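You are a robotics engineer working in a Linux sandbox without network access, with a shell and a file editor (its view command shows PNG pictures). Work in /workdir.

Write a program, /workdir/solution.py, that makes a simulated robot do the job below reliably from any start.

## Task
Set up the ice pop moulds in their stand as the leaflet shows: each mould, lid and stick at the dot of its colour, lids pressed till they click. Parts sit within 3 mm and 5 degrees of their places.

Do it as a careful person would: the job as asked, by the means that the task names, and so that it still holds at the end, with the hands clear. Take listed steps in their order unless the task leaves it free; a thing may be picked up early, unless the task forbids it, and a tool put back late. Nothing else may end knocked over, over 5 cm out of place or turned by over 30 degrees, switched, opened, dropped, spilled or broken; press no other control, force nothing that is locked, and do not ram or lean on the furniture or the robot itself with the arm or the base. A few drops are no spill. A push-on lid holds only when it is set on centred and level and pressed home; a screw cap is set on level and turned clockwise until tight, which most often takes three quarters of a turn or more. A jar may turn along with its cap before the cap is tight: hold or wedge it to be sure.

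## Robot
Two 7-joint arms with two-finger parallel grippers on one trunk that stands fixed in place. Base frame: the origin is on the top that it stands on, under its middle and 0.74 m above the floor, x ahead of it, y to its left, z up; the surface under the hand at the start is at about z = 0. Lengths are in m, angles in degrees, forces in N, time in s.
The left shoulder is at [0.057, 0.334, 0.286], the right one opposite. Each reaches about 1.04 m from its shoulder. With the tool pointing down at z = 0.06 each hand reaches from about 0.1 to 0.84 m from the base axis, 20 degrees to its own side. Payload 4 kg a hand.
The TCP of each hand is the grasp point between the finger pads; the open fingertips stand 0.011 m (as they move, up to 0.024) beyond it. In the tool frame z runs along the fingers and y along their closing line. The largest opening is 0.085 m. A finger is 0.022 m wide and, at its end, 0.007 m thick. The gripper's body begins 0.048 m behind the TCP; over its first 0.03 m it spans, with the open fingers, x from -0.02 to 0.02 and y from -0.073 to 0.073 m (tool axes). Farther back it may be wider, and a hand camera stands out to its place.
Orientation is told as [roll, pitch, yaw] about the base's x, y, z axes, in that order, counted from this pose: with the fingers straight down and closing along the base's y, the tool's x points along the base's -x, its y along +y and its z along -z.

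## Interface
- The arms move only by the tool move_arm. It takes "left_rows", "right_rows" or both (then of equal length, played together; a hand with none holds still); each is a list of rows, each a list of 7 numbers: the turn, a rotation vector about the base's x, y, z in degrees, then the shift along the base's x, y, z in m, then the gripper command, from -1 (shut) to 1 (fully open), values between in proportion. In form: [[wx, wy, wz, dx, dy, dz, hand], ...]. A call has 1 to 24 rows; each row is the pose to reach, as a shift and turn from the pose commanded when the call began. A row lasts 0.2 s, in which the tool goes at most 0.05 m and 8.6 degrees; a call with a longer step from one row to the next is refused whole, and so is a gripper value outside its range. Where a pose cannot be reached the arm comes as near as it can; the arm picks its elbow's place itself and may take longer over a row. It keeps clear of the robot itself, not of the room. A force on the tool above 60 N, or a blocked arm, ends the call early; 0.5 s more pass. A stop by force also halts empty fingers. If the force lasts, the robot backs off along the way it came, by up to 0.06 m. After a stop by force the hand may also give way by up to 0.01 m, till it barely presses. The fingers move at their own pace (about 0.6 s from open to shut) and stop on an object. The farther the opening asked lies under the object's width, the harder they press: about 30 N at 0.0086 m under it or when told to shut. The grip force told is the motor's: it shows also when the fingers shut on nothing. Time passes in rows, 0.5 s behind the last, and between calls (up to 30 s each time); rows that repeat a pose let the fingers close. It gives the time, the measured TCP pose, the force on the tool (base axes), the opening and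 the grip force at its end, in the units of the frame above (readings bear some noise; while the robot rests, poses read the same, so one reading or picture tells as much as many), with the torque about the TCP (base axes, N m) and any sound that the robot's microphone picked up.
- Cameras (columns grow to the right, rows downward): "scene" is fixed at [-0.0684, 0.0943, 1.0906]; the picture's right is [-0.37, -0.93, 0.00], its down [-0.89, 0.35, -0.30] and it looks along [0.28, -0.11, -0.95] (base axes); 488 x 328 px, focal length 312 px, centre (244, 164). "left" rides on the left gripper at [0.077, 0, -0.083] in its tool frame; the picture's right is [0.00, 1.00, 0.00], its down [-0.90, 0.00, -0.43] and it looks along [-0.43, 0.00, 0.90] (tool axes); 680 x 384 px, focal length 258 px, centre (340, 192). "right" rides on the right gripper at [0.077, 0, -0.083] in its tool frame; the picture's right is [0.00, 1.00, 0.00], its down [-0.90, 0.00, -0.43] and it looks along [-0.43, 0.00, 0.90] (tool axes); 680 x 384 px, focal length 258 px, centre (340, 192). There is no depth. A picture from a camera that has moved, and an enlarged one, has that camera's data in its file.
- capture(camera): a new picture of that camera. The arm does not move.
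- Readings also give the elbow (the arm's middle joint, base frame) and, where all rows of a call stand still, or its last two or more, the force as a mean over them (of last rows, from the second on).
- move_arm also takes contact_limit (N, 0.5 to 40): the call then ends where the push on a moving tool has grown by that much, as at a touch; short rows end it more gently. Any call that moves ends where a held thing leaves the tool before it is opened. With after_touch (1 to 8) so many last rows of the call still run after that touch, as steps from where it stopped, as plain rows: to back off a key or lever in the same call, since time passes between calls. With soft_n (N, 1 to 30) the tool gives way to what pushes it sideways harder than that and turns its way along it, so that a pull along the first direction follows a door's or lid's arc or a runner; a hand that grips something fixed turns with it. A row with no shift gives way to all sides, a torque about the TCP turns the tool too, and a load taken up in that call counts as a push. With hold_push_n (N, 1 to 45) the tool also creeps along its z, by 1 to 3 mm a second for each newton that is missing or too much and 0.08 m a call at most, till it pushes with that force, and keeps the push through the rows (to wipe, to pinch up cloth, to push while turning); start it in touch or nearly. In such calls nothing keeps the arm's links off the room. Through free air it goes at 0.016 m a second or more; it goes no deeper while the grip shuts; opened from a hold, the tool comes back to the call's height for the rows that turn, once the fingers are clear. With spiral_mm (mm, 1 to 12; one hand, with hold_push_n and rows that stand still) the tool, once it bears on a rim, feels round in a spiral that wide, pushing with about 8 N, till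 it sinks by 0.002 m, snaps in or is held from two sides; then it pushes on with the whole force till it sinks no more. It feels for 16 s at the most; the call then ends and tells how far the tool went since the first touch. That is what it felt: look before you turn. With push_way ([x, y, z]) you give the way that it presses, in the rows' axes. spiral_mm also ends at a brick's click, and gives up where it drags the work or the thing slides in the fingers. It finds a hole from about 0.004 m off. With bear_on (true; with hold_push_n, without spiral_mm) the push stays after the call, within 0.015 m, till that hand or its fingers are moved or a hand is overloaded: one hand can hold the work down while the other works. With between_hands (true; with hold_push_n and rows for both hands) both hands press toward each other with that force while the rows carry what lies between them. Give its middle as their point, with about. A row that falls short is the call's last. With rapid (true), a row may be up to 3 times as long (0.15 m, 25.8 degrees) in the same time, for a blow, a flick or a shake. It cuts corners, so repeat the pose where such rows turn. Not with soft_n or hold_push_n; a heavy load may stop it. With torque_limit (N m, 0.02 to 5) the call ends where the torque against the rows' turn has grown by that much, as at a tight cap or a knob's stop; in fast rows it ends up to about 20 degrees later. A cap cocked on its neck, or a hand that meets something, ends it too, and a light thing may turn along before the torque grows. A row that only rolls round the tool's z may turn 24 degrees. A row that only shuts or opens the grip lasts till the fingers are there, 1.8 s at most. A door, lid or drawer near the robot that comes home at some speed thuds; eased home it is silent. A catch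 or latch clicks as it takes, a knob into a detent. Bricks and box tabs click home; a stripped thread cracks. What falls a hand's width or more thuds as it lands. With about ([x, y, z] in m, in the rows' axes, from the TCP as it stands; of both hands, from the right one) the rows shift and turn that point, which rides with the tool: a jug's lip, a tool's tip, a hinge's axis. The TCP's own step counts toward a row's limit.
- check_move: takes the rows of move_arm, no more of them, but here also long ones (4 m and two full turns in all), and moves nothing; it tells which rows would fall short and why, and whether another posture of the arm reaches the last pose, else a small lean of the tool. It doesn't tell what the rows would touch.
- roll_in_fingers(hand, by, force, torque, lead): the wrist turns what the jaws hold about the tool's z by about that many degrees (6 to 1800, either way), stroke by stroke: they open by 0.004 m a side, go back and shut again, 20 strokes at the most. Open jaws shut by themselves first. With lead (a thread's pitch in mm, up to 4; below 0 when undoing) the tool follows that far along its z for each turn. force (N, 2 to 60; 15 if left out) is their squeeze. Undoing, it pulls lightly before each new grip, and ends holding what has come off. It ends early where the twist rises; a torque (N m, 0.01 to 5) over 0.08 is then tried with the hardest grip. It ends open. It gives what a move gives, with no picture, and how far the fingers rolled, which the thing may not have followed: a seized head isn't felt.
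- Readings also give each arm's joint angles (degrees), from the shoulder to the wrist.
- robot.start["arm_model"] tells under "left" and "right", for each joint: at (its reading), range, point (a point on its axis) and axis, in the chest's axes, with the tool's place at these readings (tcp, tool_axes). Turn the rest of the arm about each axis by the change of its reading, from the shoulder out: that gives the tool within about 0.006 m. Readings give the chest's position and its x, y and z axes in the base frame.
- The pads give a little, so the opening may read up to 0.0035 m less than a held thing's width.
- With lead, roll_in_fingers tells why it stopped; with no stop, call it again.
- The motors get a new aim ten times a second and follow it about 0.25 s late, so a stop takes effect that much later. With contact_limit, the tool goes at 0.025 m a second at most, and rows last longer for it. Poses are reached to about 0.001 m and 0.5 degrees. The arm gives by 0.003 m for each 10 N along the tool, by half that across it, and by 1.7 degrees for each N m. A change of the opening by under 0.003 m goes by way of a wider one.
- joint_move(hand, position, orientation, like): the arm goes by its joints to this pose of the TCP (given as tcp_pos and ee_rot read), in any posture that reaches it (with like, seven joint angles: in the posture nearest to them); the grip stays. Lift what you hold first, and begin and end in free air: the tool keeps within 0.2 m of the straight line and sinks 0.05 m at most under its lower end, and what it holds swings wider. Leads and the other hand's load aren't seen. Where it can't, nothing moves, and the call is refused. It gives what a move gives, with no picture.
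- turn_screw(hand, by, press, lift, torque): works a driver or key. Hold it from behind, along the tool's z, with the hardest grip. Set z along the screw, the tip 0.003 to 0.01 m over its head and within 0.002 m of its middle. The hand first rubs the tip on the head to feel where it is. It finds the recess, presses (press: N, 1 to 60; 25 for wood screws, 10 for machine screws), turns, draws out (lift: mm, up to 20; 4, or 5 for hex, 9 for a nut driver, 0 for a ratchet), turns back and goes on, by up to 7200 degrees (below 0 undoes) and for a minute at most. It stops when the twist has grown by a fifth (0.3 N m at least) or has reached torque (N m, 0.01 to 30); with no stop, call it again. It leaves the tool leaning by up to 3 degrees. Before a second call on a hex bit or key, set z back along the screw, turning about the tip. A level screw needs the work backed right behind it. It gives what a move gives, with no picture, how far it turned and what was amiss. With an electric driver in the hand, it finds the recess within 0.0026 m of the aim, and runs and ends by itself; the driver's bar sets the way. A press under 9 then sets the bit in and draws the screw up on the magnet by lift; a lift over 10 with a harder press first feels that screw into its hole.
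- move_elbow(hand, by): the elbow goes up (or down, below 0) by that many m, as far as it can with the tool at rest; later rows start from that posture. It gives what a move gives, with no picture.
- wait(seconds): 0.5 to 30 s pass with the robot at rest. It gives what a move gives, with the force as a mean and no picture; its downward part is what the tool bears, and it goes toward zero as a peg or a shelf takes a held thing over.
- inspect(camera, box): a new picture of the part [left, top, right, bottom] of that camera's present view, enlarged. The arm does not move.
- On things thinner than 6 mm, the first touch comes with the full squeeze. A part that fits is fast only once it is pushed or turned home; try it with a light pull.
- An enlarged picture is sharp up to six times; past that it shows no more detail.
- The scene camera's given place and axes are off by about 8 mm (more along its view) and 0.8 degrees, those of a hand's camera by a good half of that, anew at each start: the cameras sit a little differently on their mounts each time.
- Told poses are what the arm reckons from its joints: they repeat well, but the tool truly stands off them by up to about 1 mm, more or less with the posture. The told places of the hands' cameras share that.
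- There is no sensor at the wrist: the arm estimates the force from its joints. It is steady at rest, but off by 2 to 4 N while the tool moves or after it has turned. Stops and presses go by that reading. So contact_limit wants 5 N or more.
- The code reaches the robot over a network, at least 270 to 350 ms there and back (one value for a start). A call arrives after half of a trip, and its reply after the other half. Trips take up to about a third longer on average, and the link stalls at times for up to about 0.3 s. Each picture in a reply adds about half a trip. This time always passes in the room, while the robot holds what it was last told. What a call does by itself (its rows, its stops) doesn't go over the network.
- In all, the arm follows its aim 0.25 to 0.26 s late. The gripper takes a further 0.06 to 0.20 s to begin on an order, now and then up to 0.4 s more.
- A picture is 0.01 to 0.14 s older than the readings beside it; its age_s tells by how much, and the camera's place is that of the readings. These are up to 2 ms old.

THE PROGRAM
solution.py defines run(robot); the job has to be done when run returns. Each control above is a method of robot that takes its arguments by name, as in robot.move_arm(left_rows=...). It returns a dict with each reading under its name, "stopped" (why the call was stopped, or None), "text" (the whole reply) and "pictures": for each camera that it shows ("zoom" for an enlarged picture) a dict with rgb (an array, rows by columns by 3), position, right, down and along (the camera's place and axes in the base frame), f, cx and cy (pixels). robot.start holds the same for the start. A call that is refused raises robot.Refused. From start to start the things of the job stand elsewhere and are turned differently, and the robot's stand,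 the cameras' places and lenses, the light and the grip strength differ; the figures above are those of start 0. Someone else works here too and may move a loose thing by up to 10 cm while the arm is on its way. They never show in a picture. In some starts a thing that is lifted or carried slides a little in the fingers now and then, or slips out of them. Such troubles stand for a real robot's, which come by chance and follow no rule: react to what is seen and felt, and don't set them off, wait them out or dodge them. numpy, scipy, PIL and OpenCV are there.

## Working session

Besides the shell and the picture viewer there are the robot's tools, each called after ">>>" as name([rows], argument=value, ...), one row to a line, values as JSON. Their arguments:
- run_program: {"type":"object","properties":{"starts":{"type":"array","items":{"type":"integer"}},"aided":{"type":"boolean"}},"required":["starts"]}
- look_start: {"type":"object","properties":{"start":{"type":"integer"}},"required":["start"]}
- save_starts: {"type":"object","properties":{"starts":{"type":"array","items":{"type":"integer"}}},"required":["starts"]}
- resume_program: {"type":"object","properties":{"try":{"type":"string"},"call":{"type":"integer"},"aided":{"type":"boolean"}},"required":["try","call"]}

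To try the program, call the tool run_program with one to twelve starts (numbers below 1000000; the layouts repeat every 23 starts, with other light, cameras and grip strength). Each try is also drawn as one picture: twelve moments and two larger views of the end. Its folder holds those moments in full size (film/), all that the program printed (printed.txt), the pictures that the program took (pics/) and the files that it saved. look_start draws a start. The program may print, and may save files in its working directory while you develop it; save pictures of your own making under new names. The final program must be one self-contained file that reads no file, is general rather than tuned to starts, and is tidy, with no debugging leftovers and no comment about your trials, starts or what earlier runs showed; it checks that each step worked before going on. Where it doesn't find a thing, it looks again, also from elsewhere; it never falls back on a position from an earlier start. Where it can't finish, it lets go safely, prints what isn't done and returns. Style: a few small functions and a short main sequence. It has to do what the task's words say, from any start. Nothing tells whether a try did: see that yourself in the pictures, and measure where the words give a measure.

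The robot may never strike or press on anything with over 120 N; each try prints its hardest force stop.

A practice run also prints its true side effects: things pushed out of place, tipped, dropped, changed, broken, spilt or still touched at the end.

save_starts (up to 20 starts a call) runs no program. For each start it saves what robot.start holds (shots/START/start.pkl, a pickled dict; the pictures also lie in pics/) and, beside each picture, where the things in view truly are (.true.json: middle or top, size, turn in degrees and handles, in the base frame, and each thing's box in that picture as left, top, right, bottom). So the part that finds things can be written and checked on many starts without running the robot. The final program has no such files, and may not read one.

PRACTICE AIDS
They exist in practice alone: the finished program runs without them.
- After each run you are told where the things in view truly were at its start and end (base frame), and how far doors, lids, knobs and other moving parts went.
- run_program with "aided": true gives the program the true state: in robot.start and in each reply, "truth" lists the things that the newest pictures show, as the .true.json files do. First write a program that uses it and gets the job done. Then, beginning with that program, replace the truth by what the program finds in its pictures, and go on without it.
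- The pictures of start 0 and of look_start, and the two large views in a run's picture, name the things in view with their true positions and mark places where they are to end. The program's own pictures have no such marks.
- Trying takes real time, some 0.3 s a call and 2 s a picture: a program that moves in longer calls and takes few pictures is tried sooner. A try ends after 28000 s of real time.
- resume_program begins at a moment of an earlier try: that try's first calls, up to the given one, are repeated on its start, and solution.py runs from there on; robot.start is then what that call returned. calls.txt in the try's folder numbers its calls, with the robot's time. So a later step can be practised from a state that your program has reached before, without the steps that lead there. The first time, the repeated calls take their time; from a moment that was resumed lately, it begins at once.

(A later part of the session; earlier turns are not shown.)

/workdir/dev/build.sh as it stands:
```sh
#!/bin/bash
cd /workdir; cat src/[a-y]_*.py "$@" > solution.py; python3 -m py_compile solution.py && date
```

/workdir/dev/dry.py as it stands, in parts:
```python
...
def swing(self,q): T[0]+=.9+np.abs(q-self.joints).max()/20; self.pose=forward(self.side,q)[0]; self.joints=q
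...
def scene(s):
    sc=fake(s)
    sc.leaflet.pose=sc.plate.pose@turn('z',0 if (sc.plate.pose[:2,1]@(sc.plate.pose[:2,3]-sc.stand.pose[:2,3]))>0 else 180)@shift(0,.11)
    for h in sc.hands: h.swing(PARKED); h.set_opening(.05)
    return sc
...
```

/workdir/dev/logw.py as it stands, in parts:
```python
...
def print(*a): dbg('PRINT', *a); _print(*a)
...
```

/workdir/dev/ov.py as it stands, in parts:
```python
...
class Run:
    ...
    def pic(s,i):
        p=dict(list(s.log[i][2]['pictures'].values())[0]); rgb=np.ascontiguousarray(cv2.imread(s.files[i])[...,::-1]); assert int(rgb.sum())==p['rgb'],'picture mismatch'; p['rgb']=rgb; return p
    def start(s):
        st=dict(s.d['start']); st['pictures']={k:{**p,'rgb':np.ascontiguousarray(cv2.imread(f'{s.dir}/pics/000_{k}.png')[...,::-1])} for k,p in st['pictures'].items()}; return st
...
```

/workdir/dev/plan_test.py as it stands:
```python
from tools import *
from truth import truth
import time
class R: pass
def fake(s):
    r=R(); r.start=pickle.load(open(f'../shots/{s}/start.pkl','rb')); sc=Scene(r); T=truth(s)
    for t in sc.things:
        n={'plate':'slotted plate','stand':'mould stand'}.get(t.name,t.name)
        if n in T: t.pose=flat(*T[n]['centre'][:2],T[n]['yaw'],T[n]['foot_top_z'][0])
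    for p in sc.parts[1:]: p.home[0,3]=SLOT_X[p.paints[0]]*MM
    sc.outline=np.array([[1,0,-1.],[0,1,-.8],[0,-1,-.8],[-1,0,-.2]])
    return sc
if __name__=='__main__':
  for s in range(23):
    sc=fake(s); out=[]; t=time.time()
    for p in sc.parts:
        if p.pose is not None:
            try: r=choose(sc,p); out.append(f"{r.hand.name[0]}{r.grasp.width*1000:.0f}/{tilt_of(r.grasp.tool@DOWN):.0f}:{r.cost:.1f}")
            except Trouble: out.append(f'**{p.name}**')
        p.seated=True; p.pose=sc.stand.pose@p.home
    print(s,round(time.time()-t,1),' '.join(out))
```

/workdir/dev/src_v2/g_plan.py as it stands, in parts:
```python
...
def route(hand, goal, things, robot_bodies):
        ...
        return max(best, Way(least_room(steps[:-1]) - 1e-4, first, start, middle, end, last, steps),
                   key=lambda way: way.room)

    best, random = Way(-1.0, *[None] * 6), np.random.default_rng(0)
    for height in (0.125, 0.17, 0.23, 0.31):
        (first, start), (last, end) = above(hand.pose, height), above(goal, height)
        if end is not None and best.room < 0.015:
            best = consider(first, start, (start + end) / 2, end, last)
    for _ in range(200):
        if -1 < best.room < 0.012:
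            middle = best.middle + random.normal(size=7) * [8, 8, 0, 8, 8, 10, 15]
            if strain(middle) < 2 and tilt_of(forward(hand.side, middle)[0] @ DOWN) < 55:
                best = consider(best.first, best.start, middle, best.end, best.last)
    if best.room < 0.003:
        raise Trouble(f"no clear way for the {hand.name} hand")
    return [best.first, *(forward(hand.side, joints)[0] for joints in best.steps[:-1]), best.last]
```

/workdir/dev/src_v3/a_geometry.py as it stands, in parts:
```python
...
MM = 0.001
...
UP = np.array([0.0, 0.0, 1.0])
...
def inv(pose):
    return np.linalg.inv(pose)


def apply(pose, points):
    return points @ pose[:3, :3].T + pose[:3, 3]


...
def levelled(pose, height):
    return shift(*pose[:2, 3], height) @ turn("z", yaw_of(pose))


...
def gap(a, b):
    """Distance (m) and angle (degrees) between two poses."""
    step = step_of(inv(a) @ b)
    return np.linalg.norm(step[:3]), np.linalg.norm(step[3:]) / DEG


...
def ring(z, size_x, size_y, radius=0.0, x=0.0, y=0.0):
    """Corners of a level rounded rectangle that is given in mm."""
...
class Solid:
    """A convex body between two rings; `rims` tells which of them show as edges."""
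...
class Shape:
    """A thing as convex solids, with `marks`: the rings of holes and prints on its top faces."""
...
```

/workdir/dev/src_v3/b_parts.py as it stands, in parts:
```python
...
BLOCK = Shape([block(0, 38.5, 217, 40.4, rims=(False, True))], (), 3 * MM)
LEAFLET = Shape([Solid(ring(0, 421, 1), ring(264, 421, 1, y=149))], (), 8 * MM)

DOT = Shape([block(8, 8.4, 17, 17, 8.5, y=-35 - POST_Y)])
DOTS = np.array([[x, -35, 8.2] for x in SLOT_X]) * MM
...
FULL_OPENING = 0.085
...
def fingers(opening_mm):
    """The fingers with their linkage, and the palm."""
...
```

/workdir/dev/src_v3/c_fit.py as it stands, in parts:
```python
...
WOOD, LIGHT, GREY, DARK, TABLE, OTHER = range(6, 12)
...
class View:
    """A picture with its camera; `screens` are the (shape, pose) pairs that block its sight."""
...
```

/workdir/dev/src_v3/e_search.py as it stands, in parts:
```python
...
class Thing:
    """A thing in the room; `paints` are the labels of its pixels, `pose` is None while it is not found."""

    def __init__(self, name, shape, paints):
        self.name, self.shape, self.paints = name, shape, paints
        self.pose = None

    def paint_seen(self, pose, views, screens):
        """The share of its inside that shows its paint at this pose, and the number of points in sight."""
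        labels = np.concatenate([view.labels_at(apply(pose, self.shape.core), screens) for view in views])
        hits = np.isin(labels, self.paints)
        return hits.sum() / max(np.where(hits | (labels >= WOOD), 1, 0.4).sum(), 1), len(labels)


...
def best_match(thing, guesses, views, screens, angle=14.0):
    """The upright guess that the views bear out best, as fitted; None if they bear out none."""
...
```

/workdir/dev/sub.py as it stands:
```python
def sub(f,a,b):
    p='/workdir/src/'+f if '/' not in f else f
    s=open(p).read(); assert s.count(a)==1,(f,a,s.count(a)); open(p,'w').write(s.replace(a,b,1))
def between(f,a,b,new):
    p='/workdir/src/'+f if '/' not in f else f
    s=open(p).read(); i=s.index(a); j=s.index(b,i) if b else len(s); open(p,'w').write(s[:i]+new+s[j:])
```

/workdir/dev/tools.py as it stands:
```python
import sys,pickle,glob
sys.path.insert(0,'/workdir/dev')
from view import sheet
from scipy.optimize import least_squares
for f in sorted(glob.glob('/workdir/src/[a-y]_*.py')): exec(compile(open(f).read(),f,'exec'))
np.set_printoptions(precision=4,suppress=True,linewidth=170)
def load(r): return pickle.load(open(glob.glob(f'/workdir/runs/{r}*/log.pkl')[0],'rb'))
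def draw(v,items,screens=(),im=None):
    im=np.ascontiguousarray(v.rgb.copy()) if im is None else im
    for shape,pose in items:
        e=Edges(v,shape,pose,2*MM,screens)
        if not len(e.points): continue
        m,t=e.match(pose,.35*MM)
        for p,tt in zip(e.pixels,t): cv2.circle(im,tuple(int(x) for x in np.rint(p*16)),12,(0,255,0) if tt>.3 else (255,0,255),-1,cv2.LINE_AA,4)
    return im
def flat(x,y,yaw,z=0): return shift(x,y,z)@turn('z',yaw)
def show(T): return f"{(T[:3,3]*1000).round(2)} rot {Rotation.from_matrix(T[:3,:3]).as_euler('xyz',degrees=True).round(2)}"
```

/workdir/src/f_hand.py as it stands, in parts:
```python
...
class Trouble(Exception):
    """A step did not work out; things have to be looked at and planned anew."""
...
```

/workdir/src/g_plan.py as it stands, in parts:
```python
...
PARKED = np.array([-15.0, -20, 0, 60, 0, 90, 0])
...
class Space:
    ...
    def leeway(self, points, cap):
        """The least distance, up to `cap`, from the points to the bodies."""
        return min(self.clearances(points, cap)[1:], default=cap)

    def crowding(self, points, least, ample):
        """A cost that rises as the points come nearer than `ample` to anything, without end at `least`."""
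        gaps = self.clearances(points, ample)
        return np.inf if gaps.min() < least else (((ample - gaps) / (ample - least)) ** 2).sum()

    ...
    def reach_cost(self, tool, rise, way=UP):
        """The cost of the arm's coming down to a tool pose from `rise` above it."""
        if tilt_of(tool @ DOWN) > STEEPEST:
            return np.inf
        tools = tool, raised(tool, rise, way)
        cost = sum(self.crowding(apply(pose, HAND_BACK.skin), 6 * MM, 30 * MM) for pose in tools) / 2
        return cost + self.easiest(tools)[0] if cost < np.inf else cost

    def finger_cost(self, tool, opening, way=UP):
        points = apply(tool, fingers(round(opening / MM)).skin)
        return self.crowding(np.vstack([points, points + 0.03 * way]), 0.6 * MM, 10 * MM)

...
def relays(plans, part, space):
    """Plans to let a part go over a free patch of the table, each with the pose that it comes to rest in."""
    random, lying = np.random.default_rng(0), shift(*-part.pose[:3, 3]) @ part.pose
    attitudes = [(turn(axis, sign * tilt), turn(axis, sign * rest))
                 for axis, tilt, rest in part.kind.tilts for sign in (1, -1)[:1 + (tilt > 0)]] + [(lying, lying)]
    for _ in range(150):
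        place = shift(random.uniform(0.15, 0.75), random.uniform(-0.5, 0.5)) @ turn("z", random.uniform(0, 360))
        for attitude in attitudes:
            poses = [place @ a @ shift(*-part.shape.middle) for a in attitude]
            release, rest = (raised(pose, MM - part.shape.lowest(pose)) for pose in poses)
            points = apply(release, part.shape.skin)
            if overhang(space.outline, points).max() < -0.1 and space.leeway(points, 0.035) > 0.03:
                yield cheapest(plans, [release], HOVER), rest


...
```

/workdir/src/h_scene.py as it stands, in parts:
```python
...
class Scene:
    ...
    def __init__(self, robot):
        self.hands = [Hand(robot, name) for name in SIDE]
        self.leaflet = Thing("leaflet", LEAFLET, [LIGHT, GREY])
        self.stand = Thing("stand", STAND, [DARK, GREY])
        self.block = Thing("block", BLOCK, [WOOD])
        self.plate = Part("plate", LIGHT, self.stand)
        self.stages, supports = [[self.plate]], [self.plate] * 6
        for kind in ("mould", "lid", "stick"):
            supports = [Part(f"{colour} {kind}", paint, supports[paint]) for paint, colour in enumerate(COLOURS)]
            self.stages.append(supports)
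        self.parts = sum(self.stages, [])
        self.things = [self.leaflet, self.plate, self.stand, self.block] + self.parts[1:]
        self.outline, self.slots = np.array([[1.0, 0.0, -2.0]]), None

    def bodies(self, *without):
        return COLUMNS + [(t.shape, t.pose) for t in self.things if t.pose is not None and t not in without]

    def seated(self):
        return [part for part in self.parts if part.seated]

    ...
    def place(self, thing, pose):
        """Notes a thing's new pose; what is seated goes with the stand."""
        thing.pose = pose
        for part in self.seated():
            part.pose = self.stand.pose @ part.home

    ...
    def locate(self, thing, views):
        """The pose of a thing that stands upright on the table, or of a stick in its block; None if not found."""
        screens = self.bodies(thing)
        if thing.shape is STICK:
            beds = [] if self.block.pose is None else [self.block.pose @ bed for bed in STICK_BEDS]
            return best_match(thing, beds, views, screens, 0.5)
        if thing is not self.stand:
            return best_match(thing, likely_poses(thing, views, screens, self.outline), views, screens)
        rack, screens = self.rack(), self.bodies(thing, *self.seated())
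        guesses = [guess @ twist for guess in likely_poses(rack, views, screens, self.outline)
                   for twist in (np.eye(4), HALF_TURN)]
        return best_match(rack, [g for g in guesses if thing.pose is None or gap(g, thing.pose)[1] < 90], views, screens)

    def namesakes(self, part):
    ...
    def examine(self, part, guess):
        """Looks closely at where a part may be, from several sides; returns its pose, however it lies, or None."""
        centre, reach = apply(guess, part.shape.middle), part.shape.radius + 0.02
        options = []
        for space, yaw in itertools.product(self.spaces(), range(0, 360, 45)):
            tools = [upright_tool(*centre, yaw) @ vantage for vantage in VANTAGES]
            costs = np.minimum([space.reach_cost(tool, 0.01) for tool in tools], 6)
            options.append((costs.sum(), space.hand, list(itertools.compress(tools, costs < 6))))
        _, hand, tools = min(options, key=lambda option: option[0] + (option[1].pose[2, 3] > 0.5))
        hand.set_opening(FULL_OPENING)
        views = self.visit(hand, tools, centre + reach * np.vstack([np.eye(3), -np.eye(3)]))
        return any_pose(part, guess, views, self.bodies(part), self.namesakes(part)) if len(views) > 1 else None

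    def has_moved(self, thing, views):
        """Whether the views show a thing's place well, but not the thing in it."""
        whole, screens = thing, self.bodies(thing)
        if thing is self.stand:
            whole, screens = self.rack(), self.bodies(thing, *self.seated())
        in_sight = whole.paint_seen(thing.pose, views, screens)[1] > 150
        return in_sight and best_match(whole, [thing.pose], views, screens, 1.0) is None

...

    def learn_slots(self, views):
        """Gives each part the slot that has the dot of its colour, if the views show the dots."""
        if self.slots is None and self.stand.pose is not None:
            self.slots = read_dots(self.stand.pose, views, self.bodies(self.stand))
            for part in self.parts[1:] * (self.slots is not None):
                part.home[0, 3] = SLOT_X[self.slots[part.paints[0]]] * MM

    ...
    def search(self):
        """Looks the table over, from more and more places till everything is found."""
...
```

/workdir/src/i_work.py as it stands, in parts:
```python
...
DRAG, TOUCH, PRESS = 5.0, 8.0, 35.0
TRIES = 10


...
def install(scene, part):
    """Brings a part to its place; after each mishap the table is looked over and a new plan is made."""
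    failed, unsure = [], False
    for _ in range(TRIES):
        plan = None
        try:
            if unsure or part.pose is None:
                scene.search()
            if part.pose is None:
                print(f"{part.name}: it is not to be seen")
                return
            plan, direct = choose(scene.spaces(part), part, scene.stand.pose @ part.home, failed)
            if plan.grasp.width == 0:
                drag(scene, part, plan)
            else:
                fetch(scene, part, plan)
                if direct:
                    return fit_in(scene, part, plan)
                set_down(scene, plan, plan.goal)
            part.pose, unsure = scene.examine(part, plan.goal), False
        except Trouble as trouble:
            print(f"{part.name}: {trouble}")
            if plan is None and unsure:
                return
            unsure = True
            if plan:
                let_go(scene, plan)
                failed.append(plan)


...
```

View /workdir/dev/b.png

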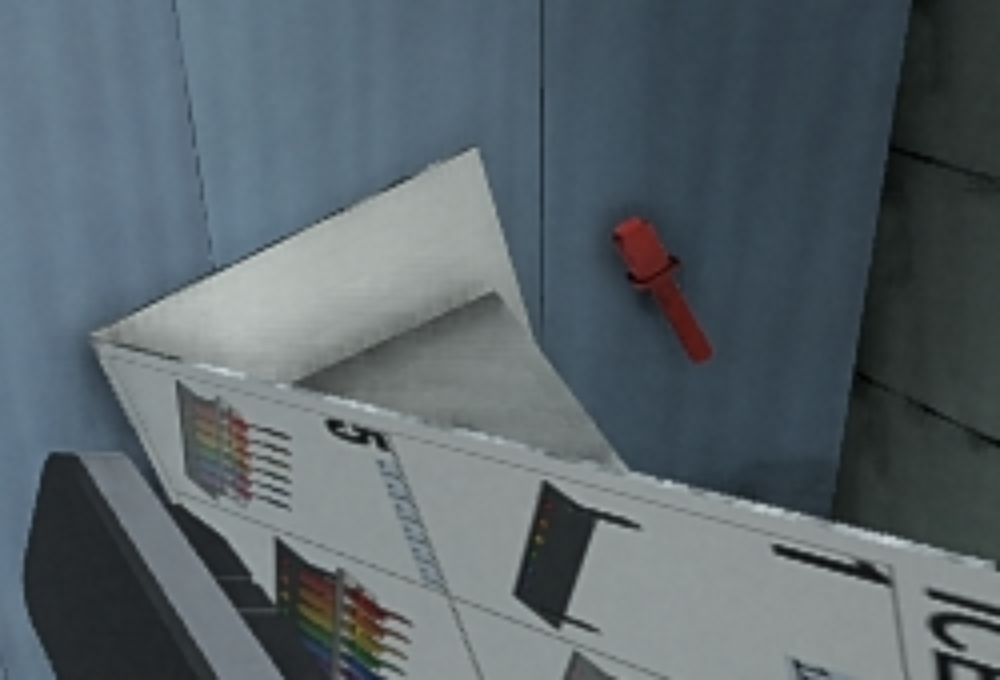

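```bash
cd /workdir/dev; cat > o2.py <<'E'
from ov import *
r=Run('021_start27')
v=View(r.pic(1322)); L=np.array(r.d['states'][34]['things']['leaflet'][0])
def ground(px):
    d=v.camera[:3,:3]@np.r_[(np.array(px)-v.centre)/v.f,1]; e=v.camera[:3,3]; return e-d*e[2]/d[2]
a,b=ground((430+92/4,130+335/4)),ground((430+477/4,130+148/4)); print(apply(inv(L),a),apply(inv(L),b),np.linalg.norm(a-b))
E
python3 o2.py; cat sub.py; cat dry.py | head -60
```

```text
[-0.2219  0.0138  0.    ] [-0.2134  0.2073  0.    ] 0.19371937050004712
def sub(f,a,b):
    p='/workdir/src/'+f if '/' not in f else f
    s=open(p).read(); assert s.count(a)==1,(f,a,s.count(a)); open(p,'w').write(s.replace(a,b,1))
def between(f,a,b,new):
    p='/workdir/src/'+f if '/' not in f else f
    s=open(p).read(); i=s.index(a); j=s.index(b,i) if b else len(s); open(p,'w').write(s[:i]+new+s[j:])
# kinematic dry run: no pictures, perfect arm
import tools, sys, time
from tools import *
from plan_test import fake
T=[0];W=[0]
def sw(side,q):
    tool,(s,e,w)=forward(side,np.array(q)); a=unit(w-s); aside=unit(np.cross(UP,a)); return np.degrees(np.arctan2((e-s)@aside,(e-s)@np.cross(a,aside)))
def follow(self,path,speed=1.0,**o):
    P=spaced([self.pose,*path],speed); T[0]+=.2*len(P)*(1 if 'contact_limit' not in o else 4)+.9; self.pose=path[-1]
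    q=backward(self.side,self.pose,sw(self.side,self.joints))
    if q is not None: self.joints=q
    self.opening=max((self.grip+1)*.0425,W[0] if self.load else 0); return True
Hand.follow=follow
def swing(self,q): T[0]+=.9+np.abs(q-self.joints).max()/20; self.pose=forward(self.side,q)[0]; self.joints=q
Hand.swing=swing
Hand.look=lambda *a:None
def scene(s):
    sc=fake(s)
    sc.leaflet.pose=sc.plate.pose@turn('z',0 if (sc.plate.pose[:2,1]@(sc.plate.pose[:2,3]-sc.stand.pose[:2,3]))>0 else 180)@shift(0,.11)
    for h in sc.hands: h.swing(PARKED); h.set_opening(.05)
    return sc
def do(sc,p,out):
    for k in range(5):
        r,direct=choose(sc.spaces(p),p,sc.stand.pose@p.home,[]); h=r.space.hand; W[0]=r.grasp.width
        out.append(f"{r.cost:.0f}"+('' if direct else f'R{tilt_of(r.goal):.0f}'))
        sc.park(sc.other(h)); h.set_opening(r.opening); sc.travel(h,raised(p.pose@r.grasp.tool,HOVER,r.way)); h.go([p.pose@r.grasp.tool]); h.held=inv(r.grasp.tool); h.load=p; p.pose=None; h.set_opening(0); h.go([raised(h.pose,.045,r.way)])
        g=r.goal@r.grasp.tool; sc.travel(h,raised(g,p.kind.depth+.035 if direct else HOVER)); h.go([g]); h.load=None; h.set_opening(r.grasp.width+RELEASE); h.rise(.045)
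        if direct: return
        p.pose=r.goal
        if p.shape is LID and tilt_of(r.goal)<50: p.pose=flat(*r.goal[:2,3],yaw_of(r.goal))
if __name__=='__main__':
  for s in (eval(sys.argv[1]) if len(sys.argv)>1 else range(23)):
    sc=scene(s); t=time.time(); out=[]
    n=[len(sc.visit(h,sc.stations(h,st))) for st in STATIONS for h in sc.hands]
    T[0]=0
    for p in sc.parts:
        if p.pose is not None:
          try: do(sc,p,out)
          except Trouble as e:
            out.append(f'[{p.name} {e}]')
            for h in sc.hands: h.load=None; h.swing(PARKED)
        p.seated=True; p.pose=sc.stand.pose@p.home
    print(s,n,round(T[0]),round(time.time()-t,1),' '.join(out),flush=True)
```

```bash
cd /workdir/dev; cp -r ../src src_v4; python3 - <<'E'
from sub import *
sub('b_parts.py','''LEAFLET = Shape([Solid(ring(0, 421, 1), ring(264, 421, 1, y=149))], (), 8 * MM)
''','''LEAFLET = Shape([Solid(ring(0, 421, 1), ring(264, 421, 1, y=149))], (), 8 * MM)
EASEL = Shape([Solid(ring(0, 421, 196, y=97.5), ring(264, 421, 1, y=149))], (), 8 * MM)
''')
sub('e_search.py','''    """A thing in the room; `paints` are the labels of its pixels, `pose` is None while it is not found."""

    def __init__(self, name, shape, paints):
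        self.name, self.shape, self.paints = name, shape, paints
        self.pose = None
''','''    """A thing in the room; `paints` are the labels of its pixels, `bulk` is the room that it takes up.

    `pose` is None while it is not found.
    """

    def __init__(self, name, shape, paints, bulk=None):
        self.name, self.shape, self.paints, self.bulk = name, shape, paints, bulk or shape
        self.pose = None
''')
sub('h_scene.py','Thing("leaflet", LEAFLET, [LIGHT, GREY])','Thing("leaflet", LEAFLET, [LIGHT, GREY], EASEL)')
sub('h_scene.py','[(t.shape, t.pose) for t in self.things if t.pose is not None and t not in without]','[(t.bulk, t.pose) for t in self.things if t.pose is not None and t not in without]')
sub('h_scene.py','''        self.outline, self.slots = np.array([[1.0, 0.0, -2.0]]), None
''','''        self.outline, self.slots, self.mishaps = np.array([[1.0, 0.0, -2.0]]), None, 0
''')
sub('h_scene.py','''        return best_match(rack, [g for g in guesses if thing.pose is None or gap(g, thing.pose)[1] < 90], views, screens)
''','''        if thing.pose is not None:
            guesses = [levelled(thing.pose, 0), *(guess for guess in guesses if gap(guess, thing.pose)[1] < 90)]
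        return best_match(rack, guesses, views, screens)
''')
sub('h_scene.py','np.minimum([space.reach_cost(tool, 0.01) for tool in tools], 6)','np.minimum([space.view_cost(tool) for tool in tools], 6)')
between('h_scene.py','    def has_moved(','    def learn_slots','''    def in_doubt(self, thing, views):
        """Whether the views show a thing's place well, but not the thing in it; the stand is always in doubt."""
        screens = self.bodies(thing, *self.seated()) if thing is self.stand else self.bodies(thing)
        in_sight = thing.paint_seen(thing.pose, views, screens)[1] > 150
        return in_sight and (thing is self.stand or best_match(thing, [thing.pose], views, screens, 1.0) is None)

    def review(self, views):
        """Checks the loose things against new views: finds moved furniture anew and forgets moved parts."""
        for thing in self.things:
            if thing in self.parts:
                if thing.pose is not None and not thing.seated and self.in_doubt(thing, views):
                    thing.pose = None
            elif thing.pose is None or self.in_doubt(thing, views):
                pose = self.locate(thing, views)
                if pose is not None:
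                    self.place(thing, pose)

''')
sub('g_plan.py','''    def finger_cost(self''','''    def view_cost(self, tool):
        """The cost of holding the open hand at a tool pose, well clear of everything."""
        points = apply(tool, fingers(round(FULL_OPENING / MM)).skin)
        return self.crowding(points, 15 * MM, 30 * MM) + self.reach_cost(tool, 0.01)

    def finger_cost(self''')
sub('g_plan.py','''        for attitude in attitudes:
            poses =''','''        under_open_sky = space.leeway(apply(place, 0.3 * UP[None]), 0.16) > 0.15
        for attitude in attitudes * int(under_open_sky):
            poses =''')
sub('g_plan.py','for _ in range(150):\n        place','for _ in range(200):\n        place')
sub('i_work.py','TRIES = 10\n','TRIES, PATIENCE = 10, 20\n')
sub('i_work.py','''        plan = None
        try:
            if unsure''','''        if scene.mishaps >= PATIENCE:
            return
        plan = None
        try:
            if unsure''')
sub('i_work.py','''            if part.pose is None:
                print(f"{part.name}: it is not to be seen")
                return
''','''            if part.pose is None:
                raise Trouble("it is not to be seen")
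''')
sub('i_work.py','''            print(f"{part.name}: {trouble}")
            if plan is None and unsure:
''','''            print(f"{part.name}: {trouble}")
            scene.mishaps += 1
            if plan is None and (unsure or part.pose is None):
''')
E
for l in "0,6" "6,12" "12,18" "18,23"; do python3 dry.py "list(range($l))" > /tmp/dry_$l.txt 2>&1 & done; wait; cat /tmp/dry_*; nproc
```

```text
0 [4, 4, 4, 4] 370 19.3 1 1 1 1 2 1 3 1 1 0 0 0 0 0 0
1 [4, 4, 4, 4] 389 23.7 1 1 2 2 2 4 3 2 3 1 0 0 0 0 0
2 [4, 4, 4, 4] 359 15.4 1 1 2 1 3 1 2 4 1 0 0 0 1 0 1
3 [4, 4, 4, 4] 352 26.2 1 1 2 2 3 [blue mould no hand can get at it] 3 2 2 1 1 1 1 1 1
4 [4, 4, 4, 4] 362 16.1 1 1 2 1 4 2 3 1 2 1 0 0 0 0 0
5 [4, 4, 4, 4] 347 30.7 2 2 4 2 3 1 2 4 1 0 0 0 1 1 1
12 [4, 4, 4, 4] 372 24.4 1 2 3 1 1 2 2 1 3 0 2 0 [green stick no hand can get at it] 1 9R0 1
13 [4, 4, 4, 4] 367 35.9 1 1 3 1 3 1 2 2 1 1 1 1 0 0 0
14 [4, 4, 4, 4] 353 16.3 1 1 2 1 1 2 3 3 3 0 0 0 0 0 0
15 [4, 4, 4, 4] 440 42.5 1 1 2 2 1 1 5 1 3 3 2 3 1 2 1
16 [4, 4, 4, 4] 375 27.0 1 1 3 2 2 1 4 6 2 0 0 0 0 0 0
17 [4, 4, 4, 4] 348 7.7 1 1 2 1 2 2 2 1 1 0 0 0 0 0 0
18 [4, 4, 4, 4] 355 24.6 1 1 2 1 2 1 2 2 1 0 0 0 0 0 0
19 [4, 4, 4, 4] 379 46.3 1 2 2 1 1 1 3 2 2 2 2 1 1 1 1
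20 [4, 4, 4, 4] 364 27.3 2 1 2 1 3 1 2 2 2 1 0 0 0 0 0
21 [4, 4, 4, 4] 354 17.6 1 1 2 1 2 2 4 1 1 0 0 0 0 0 0
22 [4, 4, 4, 4] 355 17.8 1 1 4 1 2 1 1 1 2 2 1 1 1 0 0
6 [4, 4, 4, 4] 355 17.5 1 1 1 1 1 2 3 1 3 0 0 0 0 0 0
7 [4, 4, 4, 4] 355 32.7 1 1 4 2 2 2 3 1 1 0 0 1 0 1 1
8 [4, 4, 4, 4] 391 24.1 1 1 2 1 2 2 1 9R38 1 4 0 0 0 0 0 0
9 [4, 4, 4, 4] 364 33.1 1 1 2 2 2 1 2 4 2 1 0 0 0 0 0
10 [4, 4, 4, 4] 358 28.0 1 3 2 2 3 1 3 3 2 2 2 1 [green stick no hand can get at it] 1 2
11 [4, 4, 4, 4] 366 8.8 1 1 1 1 2 1 3 2 5 1 0 0 0 0 0
2
```

```bash
cd /workdir/dev; cat plan_test.py | head -40; ls ../runs | tr '\n' ' '; cat > o3.py <<'E'
import glob,re,collections,json
L=collections.defaultdict(list)
for f in sorted(glob.glob('/workdir/runs/*/notes.txt')):
    s=int(re.search(r'start(\d+)',f).group(1)); t=open(f).read()
    m=re.search(r'locate leaflet \[(.*?)\] r\[(.*?)\]',t)
    if m: L[s%23].append((s,eval(m.group(1))[:2],eval(m.group(2))[2]))
for k in sorted(L): print(k,L[k][-3:])
json.dump({k:v[-1][1:] for k,v in L.items()},open('leaf.json','w'))
E
python3 o3.py
```

```text
from tools import *
from truth import truth
import time
class R: pass
def fake(s):
    r=R(); r.start=pickle.load(open(f'../shots/{s}/start.pkl','rb')); sc=Scene(r); T=truth(s)
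    for t in sc.things:
        n={'plate':'slotted plate','stand':'mould stand'}.get(t.name,t.name)
        if n in T: t.pose=flat(*T[n]['centre'][:2],T[n]['yaw'],T[n]['foot_top_z'][0])
    for p in sc.parts[1:]: p.home[0,3]=SLOT_X[p.paints[0]]*MM
    sc.outline=np.array([[1,0,-1.],[0,1,-.8],[0,-1,-.8],[-1,0,-.2]])
    return sc
if __name__=='__main__':
  for s in range(23):
    sc=fake(s); out=[]; t=time.time()
    for p in sc.parts:
        if p.pose is not None:
            try: r=choose(sc,p); out.append(f"{r.hand.name[0]}{r.grasp.width*1000:.0f}/{tilt_of(r.grasp.tool@DOWN):.0f}:{r.cost:.1f}")
            except Trouble: out.append(f'**{p.name}**')
        p.seated=True; p.pose=sc.stand.pose@p.home
    print(s,round(time.time()-t,1),' '.join(out))
002_start1 004_start0 005_start0 006_start0 007_start0 009_start0 009_start13 009_start15 009_start7 010_start0 010_start17 010_start3 011_start0 011_start17 012_start0 012_start17 013_start1 013_start10 013_start12 013_start15 013_start2 013_start3 013_start4 013_start5 013_start7 013_start9 014_start4 015_start4 016_start11 016_start14 016_start16 016_start2 016_start3 016_start5 016_start6 016_start8 017_start18 017_start19 017_start20 017_start21 017_start22 017_start7 018_start20 019_start7 020_start22 021_start23 021_start24 021_start27 021_start32 021_start36 021_start38 0 [(0, (524.7, -162.3), -85.3), (23, (522.0, -163.5), -85.3)]
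1 [(1, (475.7, 20.5), -86.1), (24, (475.4, 20.0), -86.2)]
2 [(2, (485.0, 62.2), -79.2), (2, (484.9, 62.4), -79.2)]
3 [(3, (520.7, -65.6), -103.4), (3, (520.7, -65.6), -103.4)]
4 [(4, (519.5, -71.7), -75.7), (27, (517.0, -62.9), -75.6)]
5 [(5, (505.2, -66.8), -97.7), (5, (505.4, -66.5), -97.7)]
6 [(6, (483.4, -154.7), -85.8)]
7 [(7, (449.8, -86.9), -90.3), (7, (449.7, -87.4), -90.0)]
8 [(8, (497.5, -76.3), -100.2)]
9 [(9, (491.7, -171.0), -91.0), (32, (490.6, -171.3), -90.7)]
10 [(10, (513.5, -22.4), -109.4)]
11 [(11, (508.4, -125.1), -79.2)]
12 [(12, (485.5, 79.5), -79.5)]
13 [(36, (471.8, 210.8), -95.7)]
14 [(14, (483.6, -16.0), -91.7)]
15 [(15, (396.1, 98.2), -0.4), (38, (397.2, 100.1), -0.4)]
16 [(16, (516.2, -26.4), -104.9)]
17 [(17, (514.9, -99.6), -91.6)]
18 [(18, (486.9, -125.8), -94.4)]
19 [(19, (483.3, 189.1), -85.1)]
20 [(20, (505.6, -42.0), -89.7)]
21 [(21, (476.2, -63.0), -91.5)]
22 [(22, (502.2, 14.7), -99.9)]
```

```bash
cd /workdir/dev; python3 - <<'E'
from sub import *
between('/workdir/dev/dry.py',"    sc.leaflet.pose=","    for h in sc.hands: h.swing(PARKED); h.set","    import json; (x,y),yaw=json.load(open('/workdir/dev/leaf.json'))[str(s%23)]; sc.leaflet.pose=flat(x/1000,y/1000,yaw)\n")
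E
rm /tmp/dry_*; for l in "0,12" "12,23"; do python3 dry.py "list(range($l))" > /tmp/dry_$l.txt 2>&1 & done; wait; cat /tmp/dry_*
```

```text
0 [4, 4, 4, 4] 370 8.4 1 1 1 1 2 1 3 1 1 0 0 0 0 0 0
1 [4, 4, 4, 4] 389 11.2 1 1 2 2 2 4 3 2 3 1 0 0 0 0 0
2 [4, 4, 4, 4] 351 8.0 1 1 2 1 3 1 2 4 1 0 0 0 0 0 0
3 [4, 4, 4, 4] 379 15.4 1 1 2 2 3 2 3 2 2 1 1 1 1 1 1
4 [4, 4, 4, 4] 362 8.6 1 1 2 1 4 2 3 1 2 1 0 0 0 0 0
5 [4, 4, 4, 4] 340 15.3 2 2 4 1 3 1 2 4 1 0 0 0 1 1 1
6 [4, 4, 4, 4] 355 8.5 1 1 1 1 1 2 3 1 3 0 0 0 0 0 0
7 [4, 4, 4, 4] 361 15.9 1 1 4 2 2 2 3 1 1 0 0 1 0 1 1
8 [4, 4, 4, 4] 391 12.8 1 1 2 1 2 2 1 9R38 1 4 0 0 0 0 0 0
9 [4, 4, 4, 4] 364 19.9 1 1 2 2 2 1 2 4 2 1 0 0 0 0 0
10 [4, 4, 4, 4] 359 10.3 1 3 2 2 3 1 3 3 2 2 2 1 1 1 1
11 [4, 4, 4, 4] 366 10.0 1 1 1 1 2 1 3 2 5 1 0 0 0 0 0
12 [4, 4, 4, 4] 359 10.6 1 2 3 1 1 2 2 1 3 0 0 0 1 1 1
13 [4, 4, 4, 4] 367 17.8 1 1 3 1 3 1 2 2 1 1 1 1 0 0 0
14 [4, 4, 4, 4] 353 8.2 1 1 2 1 1 2 3 3 3 0 0 0 0 0 0
15 [4, 4, 4, 4] 440 21.3 1 1 2 2 1 1 5 1 3 3 2 3 1 2 1
16 [4, 4, 4, 4] 375 21.1 1 1 3 2 2 1 4 6 2 0 0 0 0 0 0
17 [4, 4, 4, 4] 348 9.1 1 1 2 1 2 2 2 1 1 0 0 0 0 0 0
18 [4, 4, 4, 4] 355 10.9 1 1 2 1 2 1 2 2 1 0 0 0 0 0 0
19 [4, 4, 4, 4] 379 23.1 1 2 2 1 1 1 3 2 2 2 2 1 1 1 1
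20 [4, 4, 4, 4] 364 13.8 2 1 2 1 3 1 2 2 2 1 0 0 0 0 0
21 [4, 4, 4, 4] 354 8.7 1 1 2 1 2 2 4 1 1 0 0 0 0 0 0
22 [4, 4, 4, 4] 355 8.1 1 1 4 1 2 1 1 1 2 2 1 1 1 0 0
```

```bash
cd /workdir; dev/build.sh dev/logw.py; python3 -c "import ast;ast.parse(open('solution.py').read())"; wc -l solution.py; cat dev/ev.py
```

```text
1783 solution.py
# events of runs: prints, odd replies, slides, poor fits
import sys,re,glob
for d in sorted(glob.glob(f'/workdir/runs/{sys.argv[1]}*'),key=lambda d:int(d.split('start')[-1])):
    try: L=open(d+'/notes.txt').read().split('\n')
    except Exception: continue
    print('##',d.split('/')[-1]); cur='';last=None;n=0
    for l in L:
        if '====' in l: cur=' '.join(l.split()[4:11])
        l=l.replace('the force on the tool changed by as much as was asked; the commanded pose now lies on the row\'s line, as far along as the tool got','LIMIT').replace('stopped in ','')
        odd='PRINT' in l or 'REFUSED' in l or (re.match(r'\[\d+ t\d+\]     ',l) and not re.search(r"(None|LIMIT) \[(\"row \d+ \(\w+ hand\): LIMIT\")?(, )?('heard: snap')?(, )?(\"row \d+ \(\w+ hand\): LIMIT\")?\]",l))
        m=re.search(r'fit (\w+) v1 ([\d.]+) d\[(.*?)\] r\[(.*?)\]',l)
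        if odd:
            key=re.sub(r'[-\d.]+','',l)
            if cur!=last: print('  --',cur); last=cur; seen=set()
            if key not in seen: print(l[:int(sys.argv[2]) if len(sys.argv)>2 else 300])
            seen.add(key)
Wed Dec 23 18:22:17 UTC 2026
```

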